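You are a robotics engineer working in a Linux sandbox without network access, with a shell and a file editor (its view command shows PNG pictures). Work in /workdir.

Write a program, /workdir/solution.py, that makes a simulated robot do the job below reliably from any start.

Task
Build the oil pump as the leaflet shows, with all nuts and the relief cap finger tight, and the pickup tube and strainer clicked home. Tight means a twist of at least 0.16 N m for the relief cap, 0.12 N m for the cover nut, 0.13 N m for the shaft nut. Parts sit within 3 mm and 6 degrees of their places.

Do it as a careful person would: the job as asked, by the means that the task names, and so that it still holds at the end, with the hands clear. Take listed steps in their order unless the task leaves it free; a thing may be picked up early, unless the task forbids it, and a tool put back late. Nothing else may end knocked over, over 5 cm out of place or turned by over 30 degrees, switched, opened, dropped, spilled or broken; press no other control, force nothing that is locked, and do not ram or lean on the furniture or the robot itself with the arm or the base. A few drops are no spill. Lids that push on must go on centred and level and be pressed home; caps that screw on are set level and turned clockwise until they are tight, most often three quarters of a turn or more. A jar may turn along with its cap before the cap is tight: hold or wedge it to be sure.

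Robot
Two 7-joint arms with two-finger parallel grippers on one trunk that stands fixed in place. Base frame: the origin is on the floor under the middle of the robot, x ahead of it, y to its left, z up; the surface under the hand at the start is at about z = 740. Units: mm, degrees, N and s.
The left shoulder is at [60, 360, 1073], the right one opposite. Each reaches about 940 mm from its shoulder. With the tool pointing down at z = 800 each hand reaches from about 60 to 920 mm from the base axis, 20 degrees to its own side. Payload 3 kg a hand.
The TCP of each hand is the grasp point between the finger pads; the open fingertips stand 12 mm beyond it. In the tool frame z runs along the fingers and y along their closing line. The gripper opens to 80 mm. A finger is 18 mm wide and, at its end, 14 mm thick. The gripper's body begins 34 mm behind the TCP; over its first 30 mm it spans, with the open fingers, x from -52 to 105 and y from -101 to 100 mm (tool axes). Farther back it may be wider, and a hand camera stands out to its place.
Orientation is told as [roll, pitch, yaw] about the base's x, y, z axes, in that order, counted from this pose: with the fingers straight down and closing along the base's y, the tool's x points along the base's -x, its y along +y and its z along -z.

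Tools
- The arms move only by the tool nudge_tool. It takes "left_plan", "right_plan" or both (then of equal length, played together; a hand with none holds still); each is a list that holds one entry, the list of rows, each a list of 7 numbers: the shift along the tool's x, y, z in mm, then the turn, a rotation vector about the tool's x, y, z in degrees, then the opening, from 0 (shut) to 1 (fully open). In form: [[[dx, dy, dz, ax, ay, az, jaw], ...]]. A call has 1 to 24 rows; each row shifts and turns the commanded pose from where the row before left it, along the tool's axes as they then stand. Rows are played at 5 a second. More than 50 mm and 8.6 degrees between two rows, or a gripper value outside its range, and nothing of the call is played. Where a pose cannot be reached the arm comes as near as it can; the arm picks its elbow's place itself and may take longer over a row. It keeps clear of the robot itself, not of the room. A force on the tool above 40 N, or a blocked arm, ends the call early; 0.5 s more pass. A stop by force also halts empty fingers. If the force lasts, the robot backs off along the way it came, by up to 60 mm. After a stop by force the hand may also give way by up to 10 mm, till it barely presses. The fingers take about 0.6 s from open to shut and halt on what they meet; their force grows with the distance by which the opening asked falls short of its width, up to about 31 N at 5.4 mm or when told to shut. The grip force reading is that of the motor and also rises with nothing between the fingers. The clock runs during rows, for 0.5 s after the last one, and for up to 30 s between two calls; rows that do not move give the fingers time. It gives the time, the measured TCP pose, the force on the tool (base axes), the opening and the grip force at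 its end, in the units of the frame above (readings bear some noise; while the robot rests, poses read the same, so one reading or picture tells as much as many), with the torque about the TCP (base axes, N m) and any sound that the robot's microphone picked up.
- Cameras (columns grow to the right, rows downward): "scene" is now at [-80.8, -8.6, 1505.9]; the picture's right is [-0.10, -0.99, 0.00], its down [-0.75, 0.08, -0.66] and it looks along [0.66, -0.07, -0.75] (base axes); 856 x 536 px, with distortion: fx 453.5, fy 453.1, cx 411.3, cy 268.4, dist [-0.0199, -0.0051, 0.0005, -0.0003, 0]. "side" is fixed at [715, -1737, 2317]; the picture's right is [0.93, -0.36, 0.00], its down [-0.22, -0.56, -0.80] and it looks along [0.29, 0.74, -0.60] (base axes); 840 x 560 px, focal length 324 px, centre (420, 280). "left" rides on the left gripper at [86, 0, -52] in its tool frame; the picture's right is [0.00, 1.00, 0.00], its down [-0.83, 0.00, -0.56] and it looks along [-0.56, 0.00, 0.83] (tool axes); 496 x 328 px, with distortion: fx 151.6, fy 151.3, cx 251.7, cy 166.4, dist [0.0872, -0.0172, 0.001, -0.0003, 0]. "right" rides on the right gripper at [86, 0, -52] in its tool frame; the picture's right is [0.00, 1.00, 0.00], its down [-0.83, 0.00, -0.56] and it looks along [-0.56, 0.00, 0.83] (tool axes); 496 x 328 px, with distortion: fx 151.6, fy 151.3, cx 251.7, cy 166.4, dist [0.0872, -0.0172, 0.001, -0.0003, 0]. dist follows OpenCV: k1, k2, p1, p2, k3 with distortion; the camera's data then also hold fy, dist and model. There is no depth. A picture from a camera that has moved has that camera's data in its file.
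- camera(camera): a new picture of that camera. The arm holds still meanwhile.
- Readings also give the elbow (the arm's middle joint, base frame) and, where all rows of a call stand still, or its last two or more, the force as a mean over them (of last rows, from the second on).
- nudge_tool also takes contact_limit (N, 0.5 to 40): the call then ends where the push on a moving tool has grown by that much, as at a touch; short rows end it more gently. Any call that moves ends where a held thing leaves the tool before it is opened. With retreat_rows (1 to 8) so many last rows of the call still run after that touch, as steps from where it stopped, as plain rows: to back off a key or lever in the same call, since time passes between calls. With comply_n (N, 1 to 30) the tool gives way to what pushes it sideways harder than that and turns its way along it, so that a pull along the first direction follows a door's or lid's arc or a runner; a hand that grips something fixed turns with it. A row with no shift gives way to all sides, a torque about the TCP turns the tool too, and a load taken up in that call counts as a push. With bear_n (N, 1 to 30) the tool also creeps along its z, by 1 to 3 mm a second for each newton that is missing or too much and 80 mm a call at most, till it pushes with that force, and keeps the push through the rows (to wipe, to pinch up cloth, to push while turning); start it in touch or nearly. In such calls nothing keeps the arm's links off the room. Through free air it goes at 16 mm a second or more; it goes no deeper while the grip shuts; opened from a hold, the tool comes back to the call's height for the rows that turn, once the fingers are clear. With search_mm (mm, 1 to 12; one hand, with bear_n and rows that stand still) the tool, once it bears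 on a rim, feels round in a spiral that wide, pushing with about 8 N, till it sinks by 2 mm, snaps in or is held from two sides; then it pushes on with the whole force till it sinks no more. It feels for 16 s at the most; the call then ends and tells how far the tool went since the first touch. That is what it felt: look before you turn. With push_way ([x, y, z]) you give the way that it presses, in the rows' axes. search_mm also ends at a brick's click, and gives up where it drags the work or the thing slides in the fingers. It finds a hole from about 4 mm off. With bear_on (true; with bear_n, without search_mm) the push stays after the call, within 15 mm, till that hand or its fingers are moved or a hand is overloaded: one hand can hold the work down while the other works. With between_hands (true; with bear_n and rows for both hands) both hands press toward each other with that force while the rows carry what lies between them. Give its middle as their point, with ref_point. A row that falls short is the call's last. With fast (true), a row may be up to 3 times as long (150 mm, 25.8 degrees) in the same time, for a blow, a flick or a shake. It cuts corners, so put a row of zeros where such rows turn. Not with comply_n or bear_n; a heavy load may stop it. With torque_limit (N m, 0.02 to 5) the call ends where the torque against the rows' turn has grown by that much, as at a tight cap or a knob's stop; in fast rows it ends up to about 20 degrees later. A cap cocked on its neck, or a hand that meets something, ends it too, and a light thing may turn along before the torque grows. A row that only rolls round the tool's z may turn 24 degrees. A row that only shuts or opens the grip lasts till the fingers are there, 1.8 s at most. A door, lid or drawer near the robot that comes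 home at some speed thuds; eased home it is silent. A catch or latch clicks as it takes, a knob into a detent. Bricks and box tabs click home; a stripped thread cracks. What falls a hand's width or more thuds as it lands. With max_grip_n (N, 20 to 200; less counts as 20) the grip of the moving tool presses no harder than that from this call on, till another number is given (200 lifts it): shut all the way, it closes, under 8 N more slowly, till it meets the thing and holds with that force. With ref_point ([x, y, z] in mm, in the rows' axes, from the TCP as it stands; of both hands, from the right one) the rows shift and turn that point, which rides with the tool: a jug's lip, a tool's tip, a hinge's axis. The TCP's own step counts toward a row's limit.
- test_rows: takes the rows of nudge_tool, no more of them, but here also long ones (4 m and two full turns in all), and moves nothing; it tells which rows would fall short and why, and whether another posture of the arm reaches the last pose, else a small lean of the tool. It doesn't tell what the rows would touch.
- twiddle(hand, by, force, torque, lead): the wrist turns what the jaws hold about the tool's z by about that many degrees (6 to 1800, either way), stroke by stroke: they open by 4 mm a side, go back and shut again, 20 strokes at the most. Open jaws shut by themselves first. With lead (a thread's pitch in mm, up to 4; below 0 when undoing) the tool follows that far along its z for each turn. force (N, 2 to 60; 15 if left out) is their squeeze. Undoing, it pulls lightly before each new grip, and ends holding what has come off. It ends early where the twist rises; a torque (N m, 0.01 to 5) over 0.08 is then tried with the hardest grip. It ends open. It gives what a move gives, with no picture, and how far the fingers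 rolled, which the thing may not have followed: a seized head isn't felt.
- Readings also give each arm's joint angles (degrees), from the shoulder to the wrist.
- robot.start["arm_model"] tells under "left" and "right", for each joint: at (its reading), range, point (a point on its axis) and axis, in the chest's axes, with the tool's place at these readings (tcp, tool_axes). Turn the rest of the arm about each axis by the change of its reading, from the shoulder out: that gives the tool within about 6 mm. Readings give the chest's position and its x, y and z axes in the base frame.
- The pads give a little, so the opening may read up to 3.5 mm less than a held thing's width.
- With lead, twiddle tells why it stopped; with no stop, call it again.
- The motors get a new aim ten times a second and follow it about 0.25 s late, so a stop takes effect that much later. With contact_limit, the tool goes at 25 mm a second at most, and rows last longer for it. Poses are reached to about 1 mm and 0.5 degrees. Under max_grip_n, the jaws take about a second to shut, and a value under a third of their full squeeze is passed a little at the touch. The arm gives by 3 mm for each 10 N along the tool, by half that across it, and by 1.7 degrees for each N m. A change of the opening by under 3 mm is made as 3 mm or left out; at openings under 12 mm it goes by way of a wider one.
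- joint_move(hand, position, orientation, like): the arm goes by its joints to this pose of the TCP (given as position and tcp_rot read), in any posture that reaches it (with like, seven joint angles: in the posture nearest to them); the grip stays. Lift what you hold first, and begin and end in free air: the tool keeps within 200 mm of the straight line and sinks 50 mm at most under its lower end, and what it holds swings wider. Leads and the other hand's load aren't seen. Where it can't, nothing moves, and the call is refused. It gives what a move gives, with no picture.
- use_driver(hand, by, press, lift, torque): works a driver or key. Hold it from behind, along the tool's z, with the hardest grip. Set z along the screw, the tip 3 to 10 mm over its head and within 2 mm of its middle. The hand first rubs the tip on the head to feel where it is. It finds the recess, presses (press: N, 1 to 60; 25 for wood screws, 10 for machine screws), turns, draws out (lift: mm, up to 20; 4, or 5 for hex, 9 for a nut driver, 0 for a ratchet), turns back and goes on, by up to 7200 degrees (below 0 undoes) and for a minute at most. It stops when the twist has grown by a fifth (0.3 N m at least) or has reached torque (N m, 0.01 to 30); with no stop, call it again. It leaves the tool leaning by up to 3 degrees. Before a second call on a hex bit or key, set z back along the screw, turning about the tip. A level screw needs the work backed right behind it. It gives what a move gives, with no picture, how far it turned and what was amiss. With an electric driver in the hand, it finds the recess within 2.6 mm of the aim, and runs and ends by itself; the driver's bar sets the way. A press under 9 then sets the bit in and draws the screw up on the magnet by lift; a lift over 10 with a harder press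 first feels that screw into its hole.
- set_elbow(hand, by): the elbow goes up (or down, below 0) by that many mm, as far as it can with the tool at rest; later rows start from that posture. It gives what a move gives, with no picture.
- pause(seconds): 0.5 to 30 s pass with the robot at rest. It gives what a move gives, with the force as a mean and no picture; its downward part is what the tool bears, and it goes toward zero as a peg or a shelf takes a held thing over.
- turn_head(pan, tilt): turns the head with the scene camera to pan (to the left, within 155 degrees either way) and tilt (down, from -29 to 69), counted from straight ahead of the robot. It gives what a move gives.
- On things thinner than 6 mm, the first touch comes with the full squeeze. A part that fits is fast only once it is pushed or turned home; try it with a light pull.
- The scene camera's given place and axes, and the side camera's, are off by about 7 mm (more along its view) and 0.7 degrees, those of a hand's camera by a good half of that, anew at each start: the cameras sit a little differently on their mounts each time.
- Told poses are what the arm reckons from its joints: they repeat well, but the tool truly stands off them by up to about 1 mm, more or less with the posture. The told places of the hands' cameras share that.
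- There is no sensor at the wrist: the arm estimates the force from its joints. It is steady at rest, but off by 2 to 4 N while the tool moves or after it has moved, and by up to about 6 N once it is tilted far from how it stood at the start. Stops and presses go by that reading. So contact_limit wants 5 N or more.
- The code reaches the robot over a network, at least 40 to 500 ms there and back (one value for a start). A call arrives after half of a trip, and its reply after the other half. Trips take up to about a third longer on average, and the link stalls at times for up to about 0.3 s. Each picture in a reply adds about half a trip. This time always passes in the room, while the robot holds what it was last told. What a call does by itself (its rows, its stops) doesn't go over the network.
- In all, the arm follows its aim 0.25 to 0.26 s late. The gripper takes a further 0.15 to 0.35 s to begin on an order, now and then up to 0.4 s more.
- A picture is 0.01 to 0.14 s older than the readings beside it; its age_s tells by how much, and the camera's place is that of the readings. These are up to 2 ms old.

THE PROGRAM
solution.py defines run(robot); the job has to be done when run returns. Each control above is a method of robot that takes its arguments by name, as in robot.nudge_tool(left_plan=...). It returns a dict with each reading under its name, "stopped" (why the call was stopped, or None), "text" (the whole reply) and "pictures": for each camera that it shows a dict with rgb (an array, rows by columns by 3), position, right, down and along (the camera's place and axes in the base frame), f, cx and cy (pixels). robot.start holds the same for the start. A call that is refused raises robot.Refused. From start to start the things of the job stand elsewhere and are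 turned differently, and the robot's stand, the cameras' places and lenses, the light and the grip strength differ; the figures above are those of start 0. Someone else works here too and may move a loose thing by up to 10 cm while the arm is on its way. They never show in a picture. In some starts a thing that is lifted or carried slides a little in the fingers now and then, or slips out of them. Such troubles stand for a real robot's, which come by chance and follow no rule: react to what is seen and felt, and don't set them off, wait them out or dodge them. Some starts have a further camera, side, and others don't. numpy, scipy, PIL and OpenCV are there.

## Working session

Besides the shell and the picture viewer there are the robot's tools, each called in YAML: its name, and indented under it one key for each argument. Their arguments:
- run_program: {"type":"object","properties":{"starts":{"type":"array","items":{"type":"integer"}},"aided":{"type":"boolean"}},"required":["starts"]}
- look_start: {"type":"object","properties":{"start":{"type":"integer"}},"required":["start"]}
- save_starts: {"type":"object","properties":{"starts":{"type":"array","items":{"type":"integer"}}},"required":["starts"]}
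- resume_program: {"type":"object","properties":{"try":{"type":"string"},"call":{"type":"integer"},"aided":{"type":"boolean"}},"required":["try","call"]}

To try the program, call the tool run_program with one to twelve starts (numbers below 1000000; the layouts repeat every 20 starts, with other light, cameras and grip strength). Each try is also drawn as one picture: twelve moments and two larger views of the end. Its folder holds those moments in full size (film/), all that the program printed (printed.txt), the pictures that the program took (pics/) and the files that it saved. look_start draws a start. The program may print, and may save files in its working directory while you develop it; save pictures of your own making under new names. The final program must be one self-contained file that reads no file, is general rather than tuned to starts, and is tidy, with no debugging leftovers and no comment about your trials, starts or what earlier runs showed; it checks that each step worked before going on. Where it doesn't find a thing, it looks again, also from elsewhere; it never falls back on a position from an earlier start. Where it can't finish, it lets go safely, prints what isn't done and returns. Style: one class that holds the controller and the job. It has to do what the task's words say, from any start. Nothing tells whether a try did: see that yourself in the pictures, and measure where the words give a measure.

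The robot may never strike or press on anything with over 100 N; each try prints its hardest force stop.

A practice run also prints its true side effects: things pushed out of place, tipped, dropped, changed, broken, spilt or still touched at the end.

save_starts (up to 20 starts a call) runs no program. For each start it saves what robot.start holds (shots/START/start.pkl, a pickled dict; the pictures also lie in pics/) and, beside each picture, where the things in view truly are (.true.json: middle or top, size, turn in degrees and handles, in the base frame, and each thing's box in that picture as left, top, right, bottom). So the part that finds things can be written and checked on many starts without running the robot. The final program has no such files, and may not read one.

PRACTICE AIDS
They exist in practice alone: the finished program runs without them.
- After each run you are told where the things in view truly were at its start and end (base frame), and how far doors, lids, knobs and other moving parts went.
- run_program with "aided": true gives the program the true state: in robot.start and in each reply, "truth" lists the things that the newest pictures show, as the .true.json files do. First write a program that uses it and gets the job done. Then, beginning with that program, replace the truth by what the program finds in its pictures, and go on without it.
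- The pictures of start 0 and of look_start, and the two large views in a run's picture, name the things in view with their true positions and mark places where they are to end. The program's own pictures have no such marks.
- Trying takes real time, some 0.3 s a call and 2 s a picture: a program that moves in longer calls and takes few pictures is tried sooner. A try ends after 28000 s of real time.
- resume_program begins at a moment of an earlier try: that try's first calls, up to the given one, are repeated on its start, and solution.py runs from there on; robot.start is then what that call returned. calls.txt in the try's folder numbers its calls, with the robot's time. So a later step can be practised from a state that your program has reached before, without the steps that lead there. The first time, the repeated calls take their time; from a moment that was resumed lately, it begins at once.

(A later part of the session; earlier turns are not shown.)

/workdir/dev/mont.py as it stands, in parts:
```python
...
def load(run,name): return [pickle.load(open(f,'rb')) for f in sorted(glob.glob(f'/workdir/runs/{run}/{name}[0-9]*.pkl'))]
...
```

run_program:
  starts: [60,63,64,67]
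  aided: true

```text
start 60: the program ran to its end; ended at 2856 s after 1720 calls; force stops 1, the hardest at 40 N; side effects: none; picture: runs/024_start60/film.png
truly, at the start (base frame, mm): oil pump body middle [644.0, -20.0, 772.0], turned -3.0 degrees; dowel middle [624.0, 322.0, 765.0], turned -90.0 degrees; dowel middle [624.0, 272.0, 765.0], turned -90.0 degrees; long-shaft gear middle [680.0, 83.0, 790.0], turned 29.0 degrees; short-shaft gear middle [807.0, 189.0, 773.0], turned 51.0 degrees; relief plunger middle [594.0, 75.0, 753.0], turned -53.0 degrees; relief spring middle [533.0, 302.0, 758.0], turned 26.0 degrees; pump cover middle [629.0, -357.0, 752.0], turned 2.0 degrees; flanged bush middle [534.0, 242.0, 752.0], turned -78.0 degrees; flanged bush middle [495.0, 15.0, 752.0], turned 108.0 degrees; drive gear middle [705.0, -209.0, 750.0], turned -137.0 degrees; relief cap middle [545.0, 399.0, 755.0], turned -17.0 degrees; cover nut middle [500.0, -319.0, 745.0], turned 27.0 degrees; cover nut middle [427.0, -238.0, 745.0], turned 17.0 degrees; cover nut middle [579.0, -154.0, 745.0], turned 108.0 degrees; cover nut middle [730.0, -409.0, 745.0], turned -167.0 degrees
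truly, at the end (base frame, mm): oil pump body middle [645.0, -22.0, 772.0], turned -3.0 degrees; dowel middle [675.0, -32.0, 775.0], turned -94.0 degrees; dowel middle [568.0, -18.0, 775.0], turned -94.0 degrees; long-shaft gear middle [604.0, -19.0, 795.0], turned -69.0 degrees; short-shaft gear middle [640.0, -22.0, 778.0], turned -104.0 degrees; pump cover middle [622.0, -21.0, 792.0], turned -3.0 degrees; flanged bush middle [604.0, -19.0, 799.0], turned -105.0 degrees; flanged bush middle [640.0, -21.0, 799.0], turned 55.0 degrees; drive gear middle [604.0, -19.0, 822.0], turned 114.0 degrees; relief cap middle [719.0, -25.0, 796.0], turned -13.0 degrees; cover nut middle [567.0, 22.0, 796.0], turned 34.0 degrees; cover nut middle [681.0, 16.0, 796.0], turned -2.0 degrees; cover nut middle [563.0, -56.0, 796.0], turned 103.0 degrees; cover nut middle [677.0, -62.0, 796.0], turned -145.0 degrees; shaft nut middle [604.0, -19.0, 838.0], turned -21.0 degrees; pickup tube middle [639.0, 11.0, 832.0], turned -88.0 degrees
survey t126 n19 grip []
  #119 feel for hole dowel
short gear: it is no longer where it was seen
  #127 recover left
  #128 search short gear
  #148 set down short gear 90
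  #164 set down short gear 0.0
  #242 feel for hole long gear
long gear: it did not go in
  #243 recover left
  #244 set down long gear 0.0
  #251 hover doubt long gear
  #341 feel for hole relief cap
  #529 feel for hole cover nut
  #849 SLID cover nut tool [-0.4, 0.3, 2.6] tilt 1
  #854 feel for hole cover nut
  #856 feel for hole cover nut
  #858 feel for hole cover nut
  #860 feel for hole cover nut
  #862 feel for hole cover nut
  #864 feel for hole cover nut
cover nut: it did not go in
  #865 recover right
  #866 set down cover nut 0.0
strainer: the pump's body was not found
  #1610 recover right
  #1610 set down strainer 0.0
strainer: the pump's body was not found
  #1631 recover right
  #1631 set down strainer 0.0
strainer: it slipped out of the fingers
  #1632 search strainer
strainer: the pump's body was not found
  #1658 recover right
  #1658 set down strainer 0.0
strainer: the pump's body was not found
  #1682 recover right
  #1682 set down strainer 0.0
right arm: the right arm did not arrive: stopped in row 2 (right hand): the held thing left the tool; the commanded pose is now the measured one
  #1719 recover right
The pump is built.
end t2856 cpu133 calls1720

start 63: the program ran to its end; ended at 136 s after 77 calls; force stops 0; side effects: none; picture: runs/024_start63/film.png
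truly, at the start (base frame, mm): oil pump body middle [565.0, -64.0, 772.0], turned -179.0 degrees; dowel middle [649.0, 303.0, 765.0], turned -87.0 degrees; dowel middle [652.0, 253.0, 765.0], turned -87.0 degrees; long-shaft gear middle [583.0, 68.0, 790.0], turned 115.0 degrees; short-shaft gear middle [493.0, 122.0, 773.0], turned -108.0 degrees; relief plunger middle [573.0, 135.0, 753.0], turned 139.0 degrees; relief spring middle [679.0, 29.0, 758.0], turned 111.0 degrees; pump cover middle [760.0, -169.0, 752.0], turned 99.0 degrees; flanged bush middle [526.0, 332.0, 752.0], turned -51.0 degrees; flanged bush middle [551.0, 398.0, 752.0], turned 34.0 degrees; drive gear middle [605.0, -192.0, 750.0], turned 54.0 degrees; relief cap middle [728.0, -13.0, 755.0], turned 107.0 degrees; cover nut middle [559.0, -315.0, 745.0], turned -145.0 degrees; cover nut middle [774.0, -291.0, 745.0], turned 150.0 degrees; cover nut middle [498.0, -276.0, 745.0], turned 41.0 degrees; cover nut middle [674.0, -281.0, 745.0], turned 138.0 degrees
truly, at the end (base frame, mm): oil pump body middle [565.0, -64.0, 772.0], turned -179.0 degrees; dowel middle [649.0, 303.0, 765.0], turned -87.0 degrees; dowel middle [652.0, 253.0, 765.0], turned -87.0 degrees; long-shaft gear middle [583.0, 68.0, 790.0], turned 115.0 degrees; short-shaft gear middle [493.0, 122.0, 773.0], turned -108.0 degrees; relief plunger middle [573.0, 135.0, 753.0], turned 139.0 degrees; relief spring middle [679.0, 29.0, 758.0], turned 111.0 degrees; pump cover middle [760.0, -169.0, 752.0], turned 99.0 degrees; flanged bush middle [526.0, 332.0, 752.0], turned -51.0 degrees; flanged bush middle [551.0, 398.0, 752.0], turned 34.0 degrees; drive gear middle [605.0, -192.0, 750.0], turned 54.0 degrees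; relief cap middle [728.0, -13.0, 755.0], turned 107.0 degrees; cover nut middle [559.0, -315.0, 745.0], turned -145.0 degrees; cover nut middle [774.0, -291.0, 745.0], turned 150.0 degrees; cover nut middle [498.0, -276.0, 745.0], turned 41.0 degrees; cover nut middle [674.0, -281.0, 745.0], turned 138.0 degrees
Traceback (most recent call last):
  File "solution.py", line 1595, in run
    try: j.build()
         ~~~~~~~^^
  File "solution.py", line 1515, in build
    if self.attempt(self.survey, "survey"):
       ~~~~~~~~~~~~^^^^^^^^^^^^^^^^^^^^^^^
  File "solution.py", line 1503, in attempt
    step()
    ~~~~^^
  File "solution.py", line 1561, in g
    r=f(*a,**k)
  File "solution.py", line 1151, in survey
    self.calibrate_cameras(views[1::3])
    ~~~~~~~~~~~~~~~~~~~~~~^^^^^^^^^^^^^
  File "solution.py", line 1140, in calibrate_cameras
    self.mount[hand], found, share = calibrate(close, start)
                                     ~~~~~~~~~^^^^^^^^^^^^^^
  File "solution.py", line 300, in calibrate
    fits = [fit_outlines(views, images, outlines, [*np.add(body, (0, 0, half)), 0, 0, 0, 0, 0, 0],
            ~~~~~~~~~~~~^^^^^^^^^^^^^^^^^^^^^^^^^^^^^^^^^^^^^^^^^^^^^^^^^^^^^^^^^^^^^^^^^^^^^^^^^^
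  File "solution.py", line 228, in fit_outlines
    fall = np.concatenate([edge[2] for edge in edges])
ValueError: need at least one array to concatenate
end t136 cpu15 calls77

start 64: the program ran to its end; ended at 2506 s after 1528 calls; force stops 0; side effects: none; picture: runs/024_start64/film.png
truly, at the start (base frame, mm): oil pump body middle [627.0, -121.0, 772.0], turned 69.0 degrees; dowel middle [638.0, 255.0, 765.0], turned -90.0 degrees; dowel middle [638.0, 205.0, 765.0], turned -90.0 degrees; long-shaft gear middle [517.0, 62.0, 790.0], turned 3.0 degrees; short-shaft gear middle [461.0, 152.0, 773.0], turned -4.0 degrees; relief plunger middle [443.0, 76.0, 753.0], turned 82.0 degrees; relief spring middle [786.0, 238.0, 758.0], turned 156.0 degrees; pump cover middle [755.0, -377.0, 752.0], turned -9.0 degrees; flanged bush middle [532.0, 128.0, 752.0], turned -130.0 degrees; flanged bush middle [756.0, -2.0, 752.0], turned 84.0 degrees; drive gear middle [501.0, -293.0, 750.0], turned -61.0 degrees; relief cap middle [570.0, 297.0, 755.0], turned 103.0 degrees; cover nut middle [743.0, -237.0, 745.0], turned -83.0 degrees; cover nut middle [560.0, -441.0, 745.0], turned -131.0 degrees; cover nut middle [485.0, -66.0, 745.0], turned -54.0 degrees; cover nut middle [439.0, -79.0, 745.0], turned 38.0 degrees
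truly, at the end (base frame, mm): oil pump body middle [624.0, -119.0, 772.0], turned 68.0 degrees; long-shaft gear middle [609.0, -156.0, 795.0], turned -15.0 degrees; short-shaft gear middle [622.0, -123.0, 778.0], turned -11.0 degrees; pump cover middle [615.0, -140.0, 792.0], turned 68.0 degrees; drive gear middle [608.0, -156.0, 822.0], turned -15.0 degrees; relief cap middle [651.0, -50.0, 796.0], turned 108.0 degrees; cover nut middle [558.0, -179.0, 796.0], turned -134.0 degrees; cover nut middle [600.0, -73.0, 796.0], turned -109.0 degrees; cover nut middle [631.0, -207.0, 796.0], turned 56.0 degrees; shaft nut middle [609.0, -156.0, 838.0], turned 120.0 degrees; pickup tube middle [590.0, -114.0, 832.0], turned 99.0 degrees; strainer middle [512.0, -49.0, 746.0], turned 9.0 degrees; turbine shaft middle [510.0, -900.0, 836.0], turned -90.0 degrees
survey t119 n19 grip []
short gear: it slipped out of the fingers
  #124 recover right
  #124 search short gear
short gear: it slipped out of the fingers
  #150 recover right
  #150 search short gear
long gear: it slipped out of the fingers
  #203 recover right
  #203 search long gear
bush: it slipped out of the fingers
  #431 recover right
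  #456 search bush
  #753 feel for hole cover nut
  #977 feel for hole cover nut
  #1101 SLID cover nut tool [0.2, -0.6, 2.1] tilt 0
  #1105 feel for hole cover nut
  #1107 feel for hole cover nut
  #1109 feel for hole cover nut
  #1111 feel for hole cover nut
  #1113 feel for hole cover nut
  #1115 feel for hole cover nut
cover nut: it did not go in
  #1116 recover right
  #1117 set down cover nut 0.0
  #1313 feel for hole shaft nut
strainer: the pump's body was not found
  #1418 recover right
  #1418 set down strainer 0.0
strainer: the pump's body was not found
  #1439 recover right
  #1439 set down strainer 0.0
strainer: the pump's body was not found
  #1457 recover right
  #1457 set down strainer 0.0
strainer: the pump's body was not found
  #1479 recover right
  #1479 set down strainer 0.0
strainer: the pump's body was not found
  #1502 recover right
  #1502 set down strainer 0.0
strainer: the pump's body was not found
  #1523 recover right
  #1523 set down strainer 0.0
Not fitted: strainer
end t2506 cpu109 calls1528

start 67: the program ran to its end; ended at 2437 s after 1513 calls; force stops 1, the hardest at 40 N; side effects: none; picture: runs/024_start67/film.png
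truly, at the start (base frame, mm): oil pump body middle [492.0, -110.0, 772.0], turned -90.0 degrees; dowel middle [589.0, 225.0, 765.0], turned -82.0 degrees; dowel middle [596.0, 176.0, 765.0], turned -82.0 degrees; long-shaft gear middle [439.0, 102.0, 790.0], turned -157.0 degrees; short-shaft gear middle [336.0, -38.0, 773.0], turned -5.0 degrees; relief plunger middle [598.0, -224.0, 753.0], turned 159.0 degrees; relief spring middle [600.0, -296.0, 758.0], turned -106.0 degrees; pump cover middle [417.0, -332.0, 752.0], turned -78.0 degrees; flanged bush middle [365.0, 19.0, 752.0], turned 108.0 degrees; flanged bush middle [483.0, 25.0, 752.0], turned 149.0 degrees; drive gear middle [634.0, -114.0, 750.0], turned 161.0 degrees; relief cap middle [377.0, -126.0, 755.0], turned -142.0 degrees; cover nut middle [542.0, -306.0, 745.0], turned -144.0 degrees; cover nut middle [384.0, -190.0, 745.0], turned 83.0 degrees; cover nut middle [530.0, -601.0, 745.0], turned -110.0 degrees; cover nut middle [533.0, -438.0, 745.0], turned 103.0 degrees
truly, at the end (base frame, mm): oil pump body middle [495.0, -110.0, 772.0], turned -93.0 degrees; dowel middle [485.0, -141.0, 775.0], turned -86.0 degrees; long-shaft gear middle [497.0, -69.0, 795.0], turned -161.0 degrees; short-shaft gear middle [495.0, -105.0, 778.0], turned -8.0 degrees; pump cover middle [496.0, -87.0, 792.0], turned -93.0 degrees; flanged bush middle [497.0, -69.0, 799.0], turned 106.0 degrees; flanged bush middle [495.0, -105.0, 799.0], turned 96.0 degrees; drive gear middle [634.0, -114.0, 750.0], turned 161.0 degrees; relief cap middle [492.0, -184.0, 796.0], turned -112.0 degrees; cover nut middle [533.0, -146.0, 796.0], turned -147.0 degrees; cover nut middle [460.0, -28.0, 796.0], turned 80.0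 degrees; cover nut middle [575.0, -24.0, 745.0], turned 130.0 degrees; cover nut middle [538.0, -32.0, 796.0], turned 66.0 degrees; shaft nut middle [374.0, -515.0, 745.0], turned 167.0 degrees; pickup tube middle [540.0, 140.0, 767.0], turned 155.0 degrees; strainer middle [716.0, -428.0, 746.0], turned -35.0 degrees
  #72 search tube
survey t163 n19 grip [('tube', 77.1, 0.29)]
cover nut: it did not get tight
  #1232 recover right
  #1249 feel for hole cover nut
  #1251 feel for hole cover nut
  #1253 feel for hole cover nut
  #1255 feel for hole cover nut
  #1257 feel for hole cover nut
  #1259 feel for hole cover nut
cover nut: it did not go in
  #1260 recover right
  #1261 set down cover nut 0.0
  #1289 feel for hole cover nut
  #1291 feel for hole cover nut
  #1293 feel for hole cover nut
  #1295 feel for hole cover nut
  #1297 feel for hole cover nut
  #1299 feel for hole cover nut
cover nut: it did not go in
  #1300 recover left
  #1301 set down cover nut 0.0
  #1330 feel for hole cover nut
  #1332 feel for hole cover nut
  #1407 search cover nut
cover nut: there is no way to take it
  #1466 recover right
  #1466 search cover nut
cover nut: there is no way to take it
  #1475 recover left
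  #1475 search cover nut
cover nut: there is no way to take it
  #1485 recover right
  #1485 search cover nut
cover nut: there is no way to take it
  #1494 recover left
  #1494 search cover nut
cover nut: there is no way to take it
  #1503 recover right
  #1503 search cover nut
cover nut: there is no way to take it
  #1512 recover left
Not fitted: cover nut, drive gear, shaft nut, tube, strainer
end t2437 cpu124 calls1513
```

```bash
cd /workdir; cat > dev/lg.sh <<'E'
#!/bin/bash
# lg.sh run from to [width]
awk -v a=$2 -v b=$3 '/^#/{n=substr($1,2)+0} n>=a&&n<=b' /workdir/runs/$1/log.txt | sed -E "s/ j\[[^]]*\]//; s/nudge/n/; s/contact_limit/cl/; s/, /,/g; s/stopped in row ([0-9]+) \((left|right) hand\)/row\1/" | cut -c1-${4:-170}
E
chmod +x dev/lg.sh; dev/lg.sh 024_start60 76 166
```

```text
#76 camera left hover_dowel
#77 t166.0 n1 l [623.5,271.3,814.8] [-0.2,-0.1,-90.1] F[1.4,-0.9,0.4] M-0.21 w29.6   
#78 t166.9 n1 l [624.6,271.5,814.6] [-0.2,-0.1,-90.1] F[1.3,-0.9,0.2] M-0.22 w29.6   
#79 t167.9 n1 l [623.9,270.4,815.4] [0.2,0.2,-89.7] F[0.3,-0.2,-0.2] M-0.21 w29.6   
#80 t168.8 n1 l [623.7,270.6,815.6] [0.2,0.2,-89.7] F[0.4,-0.3,-0.3] M-0.21 w29.6   
#81 t170.7 n6 l [623.7,270.9,786.3] [0.2,0.2,-90.2] F[-1.0,-0.6,-0.1] M-0.17 w29.6 {'cl': 8}  
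#82 t171.6 n1 l [623.9,271.3,785.3] [-0.4,-0.2,-90.2] F[-0.5,0.2,0.5] M-0.15 w29.6   
#83 t172.5 n1 l [623.6,269.8,786.3] [0.1,-0.3,-89.7] F[0.0,0.0,-0.7] M-0.09 w29.6   
#84 t173.4 n1 l [623.7,270.8,786.2] [0.2,0.2,-90.2] F[-0.4,0.0,-0.6] M-0.05 w29.6   
#85 t174.7 n1 l [623.6,270.7,786.0] [0.2,0.2,-90.2] F[-0.5,-0.1,-0.5] M-0.03 w8.8   
#86 t178.2 n13 l [618.7,-60.7,858.8] [-0.2,-0.2,-92.7] F[0.0,0.6,-0.3] M-0.11 w8.8   
#87 camera left body
> body [620.6,-19.4,-2.5] [0.0,0.6,-0.5]
> held dowel [0.8,-0.7,0.6] tilt 1
#88 t179.8 n2 l [566.1,-16.8,835.1] [0.2,0.2,-92.2] F[0.8,0.0,0.5] M0.0 w8.8   
#89 t181.1 n3 l [567.0,-17.5,826.1] [-0.2,-0.1,-92.7] F[-0.1,-1.8,0.7] M0.06 w8.8 {'cl': 7}  
#90 t182.0 n1 l [566.9,-16.5,826.2] [-0.2,-0.1,-92.7] F[0.1,-0.7,0.3] M0.06 w8.8   
#91 t182.9 n1 l [566.9,-16.6,827.2] [0.3,-0.2,-92.2] F[1.0,-0.3,-0.5] M0.1 w8.8   
#92 t183.8 n1 l [566.4,-17.2,826.3] [-0.1,0.3,-92.5] F[-0.3,0.7,0.2] M0.14 w8.8   
#93 t187.9 n17 l [567.1,-17.4,796.1] [0.1,0.2,-92.5] F[-0.4,-0.3,5.0] M0.08 w8.8 {'cl': 7}  
#94 t189.7 n1 l [567.1,-17.4,796.1] [-0.1,0.2,-92.5] F[-0.8,-0.9,0.9] M0.08 w16.8   
#95 t190.8 n2 l [566.1,-16.6,816.0] [-0.1,0.2,-92.5] F[0.7,-1.0,0.8] M-0.16 w16.8   
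#96 t192.1 n1 l [565.9,-16.9,815.8] [-0.1,-0.1,-92.5] F[0.9,-0.5,0.2] M-0.13 w0.0   
#97 t194.3 n7 l [566.1,-16.9,808.3] [-0.1,-0.1,-92.5] F[-0.1,-1.7,1.5] M-0.06 w0.0 {'cl': 7} row7: touch ["stopped in row 7 (left hand): the force on the tool changed by 
> proud 0.0
> DONE dowel
> FIT dowel 1
#98 t198.1 n12 l [575.4,264.4,807.8] [-0.1,0.1,-130.2] F[0.4,-1.3,1.3] M-0.21 w30.0   
#99 camera left nadir_dowel
> inspect dowel 0.83 [0.3,-0.3,0.0] true-est [-0.0,1.4,0.0] yaw -90.0/0 tilt 0
> plan left direct 2.1 [624,321,786,-130,0,0] [674,-31,796,-132,0,0] 0
#100 t199.8 n2 l [624.4,319.8,814.8] [0.2,-0.3,-129.8] F[-1.0,-1.2,-0.2] M-0.15 w30.0   
#101 camera left hover_dowel
#102 t201.0 n1 l [624.5,321.5,814.6] [0.0,0.3,-129.8] F[-1.2,-0.1,-0.7] M-0.12 w30.0   
#103 t201.9 n1 l [623.2,320.7,814.7] [0.0,0.4,-130.3] F[0.5,-0.2,0.1] M-0.16 w30.0   
#104 t202.8 n1 l [624.4,320.4,814.6] [-0.2,-0.2,-129.8] F[0.3,-0.9,0.1] M-0.24 w30.0   
#105 t203.7 n1 l [624.5,320.4,814.8] [-0.1,-0.2,-129.9] F[0.7,-0.5,0.1] M-0.24 w30.0   
#106 t204.6 n1 l [623.1,320.5,815.0] [0.3,0.1,-129.9] F[0.5,-0.4,0.5] M-0.24 w30.0   
#107 t206.5 n6 l [624.5,320.8,786.1] [-0.2,-0.2,-130.4] F[1.2,-1.2,-1.0] M-0.31 w30.0 {'cl': 8}  
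#108 t207.4 n1 l [624.2,321.0,786.0] [0.2,0.0,-129.9] F[0.6,-1.6,-0.9] M-0.2 w30.0   
#109 t208.3 n1 l [624.3,321.0,786.0] [0.2,0.0,-129.9] F[0.6,-1.6,-1.0] M-0.2 w30.0   
#110 t209.2 n1 l [624.2,320.6,786.0] [-0.3,0.2,-129.9] F[0.1,-2.1,0.0] M-0.15 w30.0   
#111 t210.5 n1 l [624.0,319.9,786.2] [-0.3,0.1,-129.9] F[0.3,-1.7,0.0] M-0.17 w8.8   
#112 t214.4 n15 l [591.5,-49.8,858.9] [0.1,0.1,-132.7] F[-1.0,-0.9,-0.1] M-0.23 w8.8   
#113 camera left body
> body [620.6,-19.7,-2.5] [-0.0,0.9,-0.5]
> held dowel [1.7,-0.9,0.9] tilt 1
#114 t215.9 n2 l [675.0,-29.9,833.5] [0.0,0.0,-132.1] F[1.8,-0.9,0.9] M-0.22 w8.8   
#115 t217.0 n2 l [674.5,-31.0,825.7] [0.0,0.0,-132.7] F[0.4,-0.6,-0.5] M-0.2 w8.8 {'cl': 7}  
#116 t217.9 n1 l [674.6,-31.1,826.5] [0.0,0.0,-132.7] F[0.7,-0.4,-0.2] M-0.22 w8.8   
#117 t218.8 n1 l [673.4,-30.9,826.7] [0.0,0.0,-132.2] F[-0.1,-0.8,0.1] M-0.2 w8.8   
#118 t219.6 n1 l [674.3,-31.1,826.4] [0.0,0.0,-132.7] F[-0.4,-0.8,0.6] M-0.2 w8.8   
#119 t221.7 n17 l [674.2,-31.6,820.5] [0.0,0.0,-132.7] F[0.4,-1.7,0.3] M-0.16 w8.8 {'cl': 7} row7: touch ["stopped in row 7 (left hand): the force on the tool changed by 
#120 t225.2 n3 l [673.5,-31.5,795.9] [0.2,0.1,-132.7] F[-0.5,0.9,1.1] M0.02 w8.8 {'bear_n': 10,'search_mm': 3.5,'push_way': [0.0,0.0,0.9999999999999999]} row3: it sank an
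#121 t226.3 n2 l [673.6,-31.5,795.9] [0.2,0.1,-132.7] F[-1.6,1.6,4.3] M0.04 w8.8 {'cl': 7}  
#122 t228.3 n1 l [673.6,-31.5,796.0] [0.2,0.1,-132.7] F[-0.3,0.4,0.6] M0.04 w16.8   
#123 t229.4 n2 l [674.5,-31.0,815.7] [0.2,0.1,-132.7] F[-0.5,-1.0,-0.8] M-0.25 w16.8   
#124 t230.7 n1 l [674.3,-30.8,815.7] [0.2,0.1,-132.7] F[-0.3,-0.8,-0.3] M-0.31 w0.0   
#125 t232.9 n7 l [674.4,-31.1,808.6] [0.2,0.1,-132.7] F[0.3,-1.4,0.8] M-0.15 w0.0 {'cl': 7} row7: touch ["stopped in row 7 (left hand): the force on the tool changed by a
> proud 0.3
> DONE dowel
> FIT short gear 2
#126 t236.0 n8 l [768.8,132.1,837.7] [0.0,-0.1,-124.9] F[-0.3,0.0,-1.6] M-0.06 w36.0   
#127 camera left nadir_short-gear
#128 t237.8 n4 l [768.4,131.9,868.1] [0.0,-0.1,-124.9] F[0.6,-0.3,-0.8] M-0.16 w36.0   
> FIT short gear 2
#129 t242.0 n16 l [743.8,266.7,928.3] [0.1,0.0,0.2] F[0.9,-0.7,0.0] M-0.1 w36.0   
#130 camera left search
#131 t244.0 n4 l [742.5,107.5,927.8] [0.3,0.0,0.0] F[-0.4,-1.3,1.0] M-0.17 w36.0   
#132 camera left search
#133 t248.4 n14 l [784.6,23.8,928.0] [-0.1,-0.3,-105.3] F[-1.1,-0.8,0.3] M-0.09 w36.0   
#134 camera left search
#135 t250.4 n4 l [806.7,181.1,928.8] [0.0,-0.1,-89.8] F[-0.8,-1.3,0.5] M-0.35 w36.0   
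#136 camera left search
#137 t256.1 n3 l [811.9,205.6,819.7] [0.0,0.0,-102.6] F[0.2,0.5,-0.3] M0.03 w36.0   
#138 camera left nadir_short-gear
> inspect short gear 0.6 [-0.3,0.0,0.0] true-est [1.7,3.2,-0.3] yaw -58.0/258 tilt 114
> plan left RELAY 1.1 [821,247,755,-102,10,0] [485,160,766,-180,-13,0] 0
#139 t259.8 n2 l [821.8,246.3,817.7] [0.0,9.8,-102.6] F[0.4,-1.5,0.1] M-0.11 w36.0   
#140 camera left hover_short-gear
#141 t261.0 n1 l [820.9,247.7,817.4] [-0.1,10.4,-102.6] F[0.5,-0.3,0.3] M-0.18 w36.0   
#142 t261.9 n1 l [820.1,246.9,817.7] [0.0,10.0,-102.1] F[-0.1,-1.1,0.2] M-0.04 w36.0   
#143 t262.8 n1 l [820.2,246.8,817.6] [-0.1,10.0,-102.8] F[0.4,-0.8,0.7] M-0.02 w36.0   
#144 t263.7 n1 l [821.3,246.7,818.2] [0.0,10.0,-102.2] F[0.0,0.2,-0.4] M0.0 w36.0   
#145 t264.6 n1 l [820.5,246.7,817.4] [0.0,10.0,-102.8] F[-0.8,-1.1,0.1] M-0.1 w36.0   
#146 t267.9 n13 l [820.8,247.2,755.0] [0.3,10.1,-102.2] F[-0.6,-0.6,1.0] M0.0 w36.0 {'cl': 8}  
#147 t268.9 n1 l [820.8,246.9,755.2] [-0.2,10.0,-102.3] F[0.4,0.0,0.3] M-0.03 w36.0   
#148 t270.4 n1 l [820.8,247.1,755.2] [-0.2,10.0,-102.8] F[-0.1,-1.0,-0.2] M-0.01 w13.2   
#149 t274.7 n18 l [485.0,158.3,780.8] [-0.1,-13.1,-179.7] F[0.1,0.2,-0.7] M-0.23 w13.2   
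#150 t277.1 n9 l [484.5,158.5,770.8] [-0.2,-12.7,-179.5] F[-0.7,-0.8,-1.3] M-0.25 w13.2 {'cl': 7} row8: touch ["stopped in row 8 (left hand): the force on the tool change
#151 t278.2 n1 l [485.4,158.4,770.7] [-0.1,-12.7,-179.5] F[-0.2,-1.0,0.3] M-0.19 w24.2   
#152 t285.2 n24 l [377.9,525.0,982.8] [-0.4,-1.7,-22.5] F[-1.0,-0.9,0.8] M-0.13 w24.2   
#153 t286.5 n3 l [342.8,561.3,999.7] [-0.3,0.0,-0.2] F[0.4,-0.9,0.0] M-0.14 w24.2   
#154 t288.7 joint0 l [340.2,559.8,1000.3] [0.0,0.0,-0.2] F[-2.1,-0.3,1.7] M-0.04 w24.2 {'position': [340.0,560.0,1000.0],'orientation': [0,0,0],'like': [-19.7,-32.5,-17.1
#155 t294.4 n24 r [442.1,159.6,872.5] [0.0,0.2,-179.7] F[-0.8,-2.1,0.8] M-0.27 w36.1   
#156 t295.5 n2 r [442.2,159.3,812.5] [-0.1,0.0,-179.9] F[-0.9,-1.8,0.9] M-0.19 w36.1   
#157 camera right nadir_short-gear
> inspect short gear 0.54 [0.1,-2.9,0.0] true-est [2.9,1.9,0.5] yaw -89.0/-178 tilt 90
> plan right RELAY 2.8 [480,156,763,182,45,0] [509,158,803,60,-45,0] 0
#158 t299.0 n6 r [479.8,156.5,810.3] [-0.1,44.9,-177.9] F[-0.6,-2.0,2.9] M0.16 w36.1   
#159 camera right hover_short-gear
#160 t300.2 n1 r [481.0,156.1,810.2] [0.0,44.9,-177.9] F[-1.2,-2.3,3.2] M0.13 w36.1   
#161 t301.1 n1 r [480.2,156.1,810.0] [0.0,45.4,-178.4] F[0.0,-2.2,3.2] M0.03 w36.1   
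#162 t303.8 n10 r [480.2,155.9,763.1] [0.0,44.9,-177.9] F[-0.9,-1.7,2.4] M0.21 w36.1 {'cl': 8}  
#163 t304.7 n1 r [480.1,155.9,763.3] [0.1,44.9,-177.8] F[-0.8,-1.6,2.4] M0.2 w36.1   
#164 t306.0 n1 r [480.0,156.0,763.2] [0.1,45.0,-177.8] F[-0.8,-1.4,2.7] M0.16 w13.3   
#165 t311.8 n20 r [508.8,157.1,817.3] [0.0,-44.6,60.0] F[0.2,-0.7,-1.2] M0.04 w13.3   
#166 t314.3 n9 r [509.3,157.3,806.1] [0.0,-44.6,60.0] F[-0.6,-0.1,-0.2] M0.02 w13.3 {'cl': 7} row9: touch ["stopped in row 9 (right hand): the force on the tool changed b
```

```bash
cd /workdir; cat > dev/trk.py <<'E'
import sys,glob,pickle,os
run,name=sys.argv[1:3]; a,b=(int(x) for x in (sys.argv[3:5] or (0,9999))); last=None
for f in sorted(glob.glob(f'/workdir/runs/{run}/[0-9]*.pkl')):
    n=int(os.path.basename(f)[:4])
    if not a<=n<=b: continue
    d=pickle.load(open(f,'rb')); T=[([int(c) for c in t['centre']],int(t['yaw']),t['tilt']) for t in d['truth'] or [] if name in t['name']]
    if T and T!=last: print(os.path.basename(f)[:-4],d['hand'],T)
    last=T or last
E
python dev/trk.py 024_start60 short 0 260; dev/lg.sh 024_start60 1 75 100 | grep -v camera | sed -E 's/ F\[.*//' 
```

```text
0003_survey left [([807, 189, 773], 51, 0)]
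0127_nadir_short-gear left [([825, 263, 762], -61, 120)]
0130_search left [([828, 275, 759], -58, 114)]
0157_nadir_short-gear right [([513, 159, 761], -89, 90)]
0170_nadir_short-gear left [([511, 161, 773], -137, 0)]
0182_body left [([636, -57, 827], -152, 1)]
0195_nadir_long-gear left [([638, -19, 778], -137, 0)]
0249_nadir_long-gear left [([639, -20, 778], -143, 0)]
#1 t2.5 n9 r [340.0,-559.6,1000.6] [0.1,-0.3,0.0]
#2 t5.1 n8 l [385.3,420.3,928.4] [-0.1,-0.1,0.0]
#4 t7.1 n4 l [536.7,419.7,927.8] [0.0,0.2,0.0]
#6 t9.3 n5 l [535.7,209.7,927.3] [0.2,0.0,0.1]
#8 t11.3 n4 l [386.5,211.5,927.6] [0.0,-0.3,0.0]
#10 t13.5 n5 l [384.9,-0.6,928.9] [0.3,0.0,0.0]
#12 t15.5 n4 l [537.6,-0.9,928.0] [-0.3,0.3,0.0]
#14 t19.8 n16 l [339.1,560.5,997.9] [-0.3,-0.3,-0.2]
#15 t23.6 n11 r [534.6,-200.6,927.4] [0.0,0.0,-0.1]
#17 t26.3 n4 r [386.3,-199.3,928.4] [0.0,0.1,-0.1]
#19 t28.8 n6 r [386.4,-410.4,928.2] [0.1,0.0,0.2]
#21 t31.5 n4 r [536.5,-410.8,928.1] [-0.1,0.0,0.1]
#23 t33.7 n5 r [536.0,-619.7,927.7] [0.1,0.0,0.1]
#25 t35.9 n4 r [385.4,-619.2,927.8] [-0.1,-0.1,0.0]
#27 t41.1 n3 r [340.2,-560.8,1000.1] [-0.2,-0.1,0.0]
#29 t46.6 n18 r [690.1,27.1,929.5] [0.1,0.0,31.3]
#31 t49.2 n3 r [612.9,-20.7,858.5] [0.1,-0.1,31.8]
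#33 t52.4 n10 r [593.6,32.5,857.9] [0.1,0.3,111.6]
#35 t57.8 n21 r [652.1,-60.5,857.6] [0.1,0.5,-48.8]
#37 t62.4 n16 r [341.2,-561.5,1000.3] [0.1,-0.1,0.2]
#38 t67.0 n18 l [687.3,-65.5,928.1] [0.3,0.2,-34.3]
#40 t68.8 n3 l [611.3,-18.1,858.1] [-0.2,-0.3,-34.3]
#42 t72.0 n10 l [653.8,20.8,858.2] [0.3,0.0,45.9]
#44 t77.5 n21 l [591.9,-68.8,858.0] [0.4,-0.1,-114.7]
#46 t82.0 n16 l [689.3,419.2,929.0] [0.0,0.2,0.4]
#48 t85.6 n12 l [759.6,335.1,927.5] [-0.1,0.3,-90.5]
#50 t87.9 n5 l [760.7,122.2,928.2] [0.3,0.2,-89.5]
#52 t91.6 n12 l [691.9,211.0,927.9] [-0.5,0.2,0.0]
#54 t93.8 n5 l [690.7,0.9,927.5] [0.2,-0.1,0.1]
#56 t98.2 n16 l [715.7,-74.8,927.1] [-0.1,0.1,-120.5]
#58 t103.3 n20 l [338.4,558.5,998.0] [-0.4,-0.1,0.1]
#59 t107.4 n16 r [760.5,-114.7,929.9] [0.1,0.0,89.6]
#61 t111.0 n12 r [691.1,-200.5,926.5] [0.1,-0.2,0.0]
#63 t113.9 n5 r [692.1,-409.8,928.1] [0.2,0.3,0.2]
#64 t115.2 set_e0 r [691.9,-410.0,927.9] [0.1,0.3,0.2]
#66 t120.2 n15 r [717.2,-336.3,928.3] [0.0,0.2,119.8]
#68 t122.6 n5 r [761.0,-534.4,927.7] [-0.1,-0.1,90.2]
#70 t126.2 n12 r [690.4,-619.0,926.8] [0.0,-0.1,-0.2]
> FIT dowel 0
#72 t159.0 n9 r [341.0,-562.2,1000.8] [-0.1,-0.3,0.1]
#73 t162.9 n15 l [623.5,196.6,806.8] [0.3,0.3,-90.0]
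> inspect dowel 0.76 [0.5,0.4,0.0] true-est [0.2,1.2,0.0] yaw -90.0/0 tilt 0
> plan left direct 1.1 [624,271,786,-90,0,0] [566,-17,796,-93,0,0] 0
#75 t164.8 n2 l [623.7,271.0,815.2] [-0.2,-0.2,-90.1]
```

```bash
cd /workdir; ls; wc -l src/*; cat src/70_control.py
```

```text
dev
mk.sh
pics
runs
shots
solution.py
src
start0
v
   68 src/10_geom.py
  172 src/20_pic.py
   64 src/30_body.py
  292 src/40_parts.py
   70 src/45_close.py
  163 src/50_room.py
  127 src/60_plan.py
  151 src/70_control.py
  101 src/75_find.py
  319 src/80_job.py
 1527 total

# --------------------------------------------------------------------------- the controller and the job

class Mishap(Exception):
    """A step did not work out; it can be tried again."""


class PumpBuilder:
    """Drives the robot and builds the pump."""

    def __init__(self, robot):
        self.robot, self.state = robot, robot.start
        self.opening = dict.fromkeys(HANDS, 80.0)
        self.mount = {hand: np.zeros(6) for hand in HANDS}
        self.held = dict.fromkeys(HANDS)
        self.parked, self.rest_angles = set(), {}
        self.body, self.bench, self.sounds = None, None, ""
        self.walls, self.loose, self.fitted, self.last_seen = [], [], [], {}
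        self.tooth_yaw = 0.0

    # ----------------------------------------------------------------------- moving

    def call(self, control, **arguments):
        """Runs a control that gives readings and returns why it was stopped, if it was."""
        self.state = getattr(self.robot, control)(**arguments)
        self.sounds += str(self.state.get("heard", ""))
        return self.state["stopped"] or ("out of reach" if "out of reach" in self.state["text"] else None)

    def reading(self, hand, name):
        return np.array(self.state[f"{hand}_{name}"], float)

    def pose(self, hand):
        place, (roll, pitch, yaw) = self.reading(hand, "position"), self.reading(hand, "tcp_rot")
        wrist = bearing(place - shoulder(hand)) + SIDE[hand] * self.reading(hand, "joint angles")[6]
        return np.array([*place, wrist + wrap(yaw - wrist), pitch, roll])

    def play(self, hand, rows, **options):
        """Plays rows of any number and returns why they were stopped, if they were."""
        self.parked.discard(hand)
        for first in range(0, len(rows), 24):
            batch = np.array(rows[first:first + 24], float)
            self.opening[hand] = 80 * batch[-1, 6]
            stopped = self.call("nudge_tool", **{f"{hand}_plan": [batch.tolist()]}, **options)
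            if self.held[hand] and self.reading(hand, "grip_width") < self.held[hand].kind.width / 2:
                self.last_seen[self.held[hand].name], self.held[hand] = self.pose(hand)[:3], None
                raise Mishap("it slipped out of the fingers")
            if stopped:
                return stopped
        return None

    def move(self, hand, *poses, opening=None, step=45.0, turn=8.0, **options):
        jaw = (self.opening[hand] if opening is None else opening) / 80
        return self.play(hand, rows_along(steps_along(np.array([self.pose(hand), *poses]), step, turn), jaw), **options)

    def shift(self, hand, vector, **options):
        return self.move(hand, shifted(self.pose(hand), vector), **options)

    def lower(self, hand, z, step=2.0):
        """Lowers a hand gently to a height, or till it touches something."""
        return self.shift(hand, (z - self.pose(hand)[2]) * UP, step=step, contact_limit=7)

    def set_jaws(self, hand, opening):
        self.play(hand, [[0] * 6 + [opening / 80]])

    def settle(self, hand, goal):
        """Moves to a nearby pose and takes out what the joints' friction leaves of the way."""
        goal = np.array(goal)
        self.move(hand, goal)
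        for _ in range(4):
            now = self.pose(hand)
            if apart(now, goal) < 0.35 and np.abs(goal - now)[2:].max() < 0.8:
                break
            self.move(hand, now + 0.7 * (goal - now))

    def pump_pieces(self):
        return [placed(self.body, piece) for piece in BODY_PIECES + [p for seat in self.fitted for p in seat.pieces]]

    def obstacles(self, hand, but=None):
        """The solids that a hand has to keep clear of, among them the other hand at rest."""
        resting = hull(block((200, -440 * SIDE[hand], 985), (400, -680 * SIDE[hand], 1400)))
        return ([resting] + self.walls + [solid(piece) for piece in (self.pump_pieces() if self.body is not None else [])]
                + [solid(piece, 1.5) for part in self.loose if part is not but for piece in pieces_of(part)])

    def outline(self, hand, opening=None):
        """Points on a gripper and on what it holds, in the tool's frame."""
        if self.held[hand]:
            return np.vstack([gripper_points(self.held[hand].kind.width), skin(pieces_of(self.held[hand]), 6)])
        return gripper_points(max(self.opening[hand], opening or 0))

    def route(self, hand, goal, opening=None):
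        """The poses of a short, clear way: up as far as need be, round the shoulder, and down."""
        start, points, solids = self.pose(hand), self.outline(hand, opening), self.obstacles(hand)
        heights = np.arange(min(start[2], goal[2]), 1040, 20)
        tallest = max([part.kind.height for part in self.loose] + [0]) * (apart(start, goal) > 130)
        solids.append(solid(block((0, -1000, TABLE), (1200, 1000, TABLE + tallest))))
        for least, pull, z in itertools.product((10, 2), (0, 70, 160), heights):
            ends = [shifted(end, max(z - end[2], 0) * UP) for end in (start, goal)]
            way = [ends[0], *swing(hand, *ends, pull), ends[1]]
            path = steps_along(way, 20, 10)
            if (all(strain(hand, pose) < np.inf for pose in path if np.abs(pose - start).max() > 10)
                    and all(gaps(points, pose, solids).min() >= least for pose in [path[-1], *path])):
                return [*way, goal]
        return None

    def travel(self, hand, goal, opening=None):
        """Takes a hand to a pose through free air, once the other hand is at rest."""
        self.park(HANDS[hand == "left"])
        self.follow(hand, self.route(hand, goal, opening), opening)

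    def follow(self, hand, way, opening=None):
        stopped = self.move(hand, *way, opening=opening) if way else "no clear way"
        if stopped:
            raise Mishap(f"the {hand} arm did not arrive: {stopped}")
        if abs(self.reading(hand, "joint angles")[2]) > 30 and abs(way[-1][4]) < 10:
            self.call("set_elbow", hand=hand, by=100)

    def park(self, hand):
        """Takes a hand to its side, out of the other's way, and its arm back to its usual posture."""
        if hand in self.parked:
            return
        rest = pose_at((340, 560 * SIDE[hand], 1000), 0)
        self.follow(hand, self.route(hand, rest))
        angles = self.rest_angles.setdefault(hand, self.reading(hand, "joint angles"))
        if np.abs(self.reading(hand, "joint angles") - angles).max() > 20:
            self.call("joint_move", hand=hand, position=rest[:3].tolist(), orientation=[0, 0, 0], like=angles.tolist())
        self.parked.add(hand)

    # ----------------------------------------------------------------------- looking

    def look(self, hand):
        pose, load = self.pose(hand), self.held[hand]
        view = make_view(self.robot.camera(camera=hand)["pictures"][hand], axes_of(pose))
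        view.tcp, view.hand = pose[:3], hand
        remount(view, self.mount[hand])
        hide_gripper(view, self.reading(hand, "grip_width"), pieces_of(load) if load else ())
        return add_colour_maps(view)

    def look_at(self, hand, place, height, yaw, back=0.0, opening=None):
        """A picture from as near as there is room to this height over a place, this yaw and this far back."""
        self.park(HANDS[hand == "left"])
        points, solids, poses = self.outline(hand, opening), self.obstacles(hand), []
        for turn, further, higher in sorted(itertools.product(range(-270, 271, 15), range(0, 200, 15), range(0, 130, 15)),
                                            key=lambda change: 0.25 * abs(change[0]) + change[1] + 0.9 * change[2]):
            camera = place + (height + higher) * UP - (back + further) * heading(yaw + turn)
            poses.append(pose_at(camera - tool_axes(yaw + turn) @ CAMERA, yaw + turn))
        clear = (pose for pose in poses if strain(hand, pose) < 1.3 and gaps(points, pose, solids).min() > 11)
        for way in filter(None, (self.route(hand, pose, opening) for pose in itertools.islice(clear, 12))):
            self.follow(hand, way, opening)
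            return self.look(hand)
        return None
```

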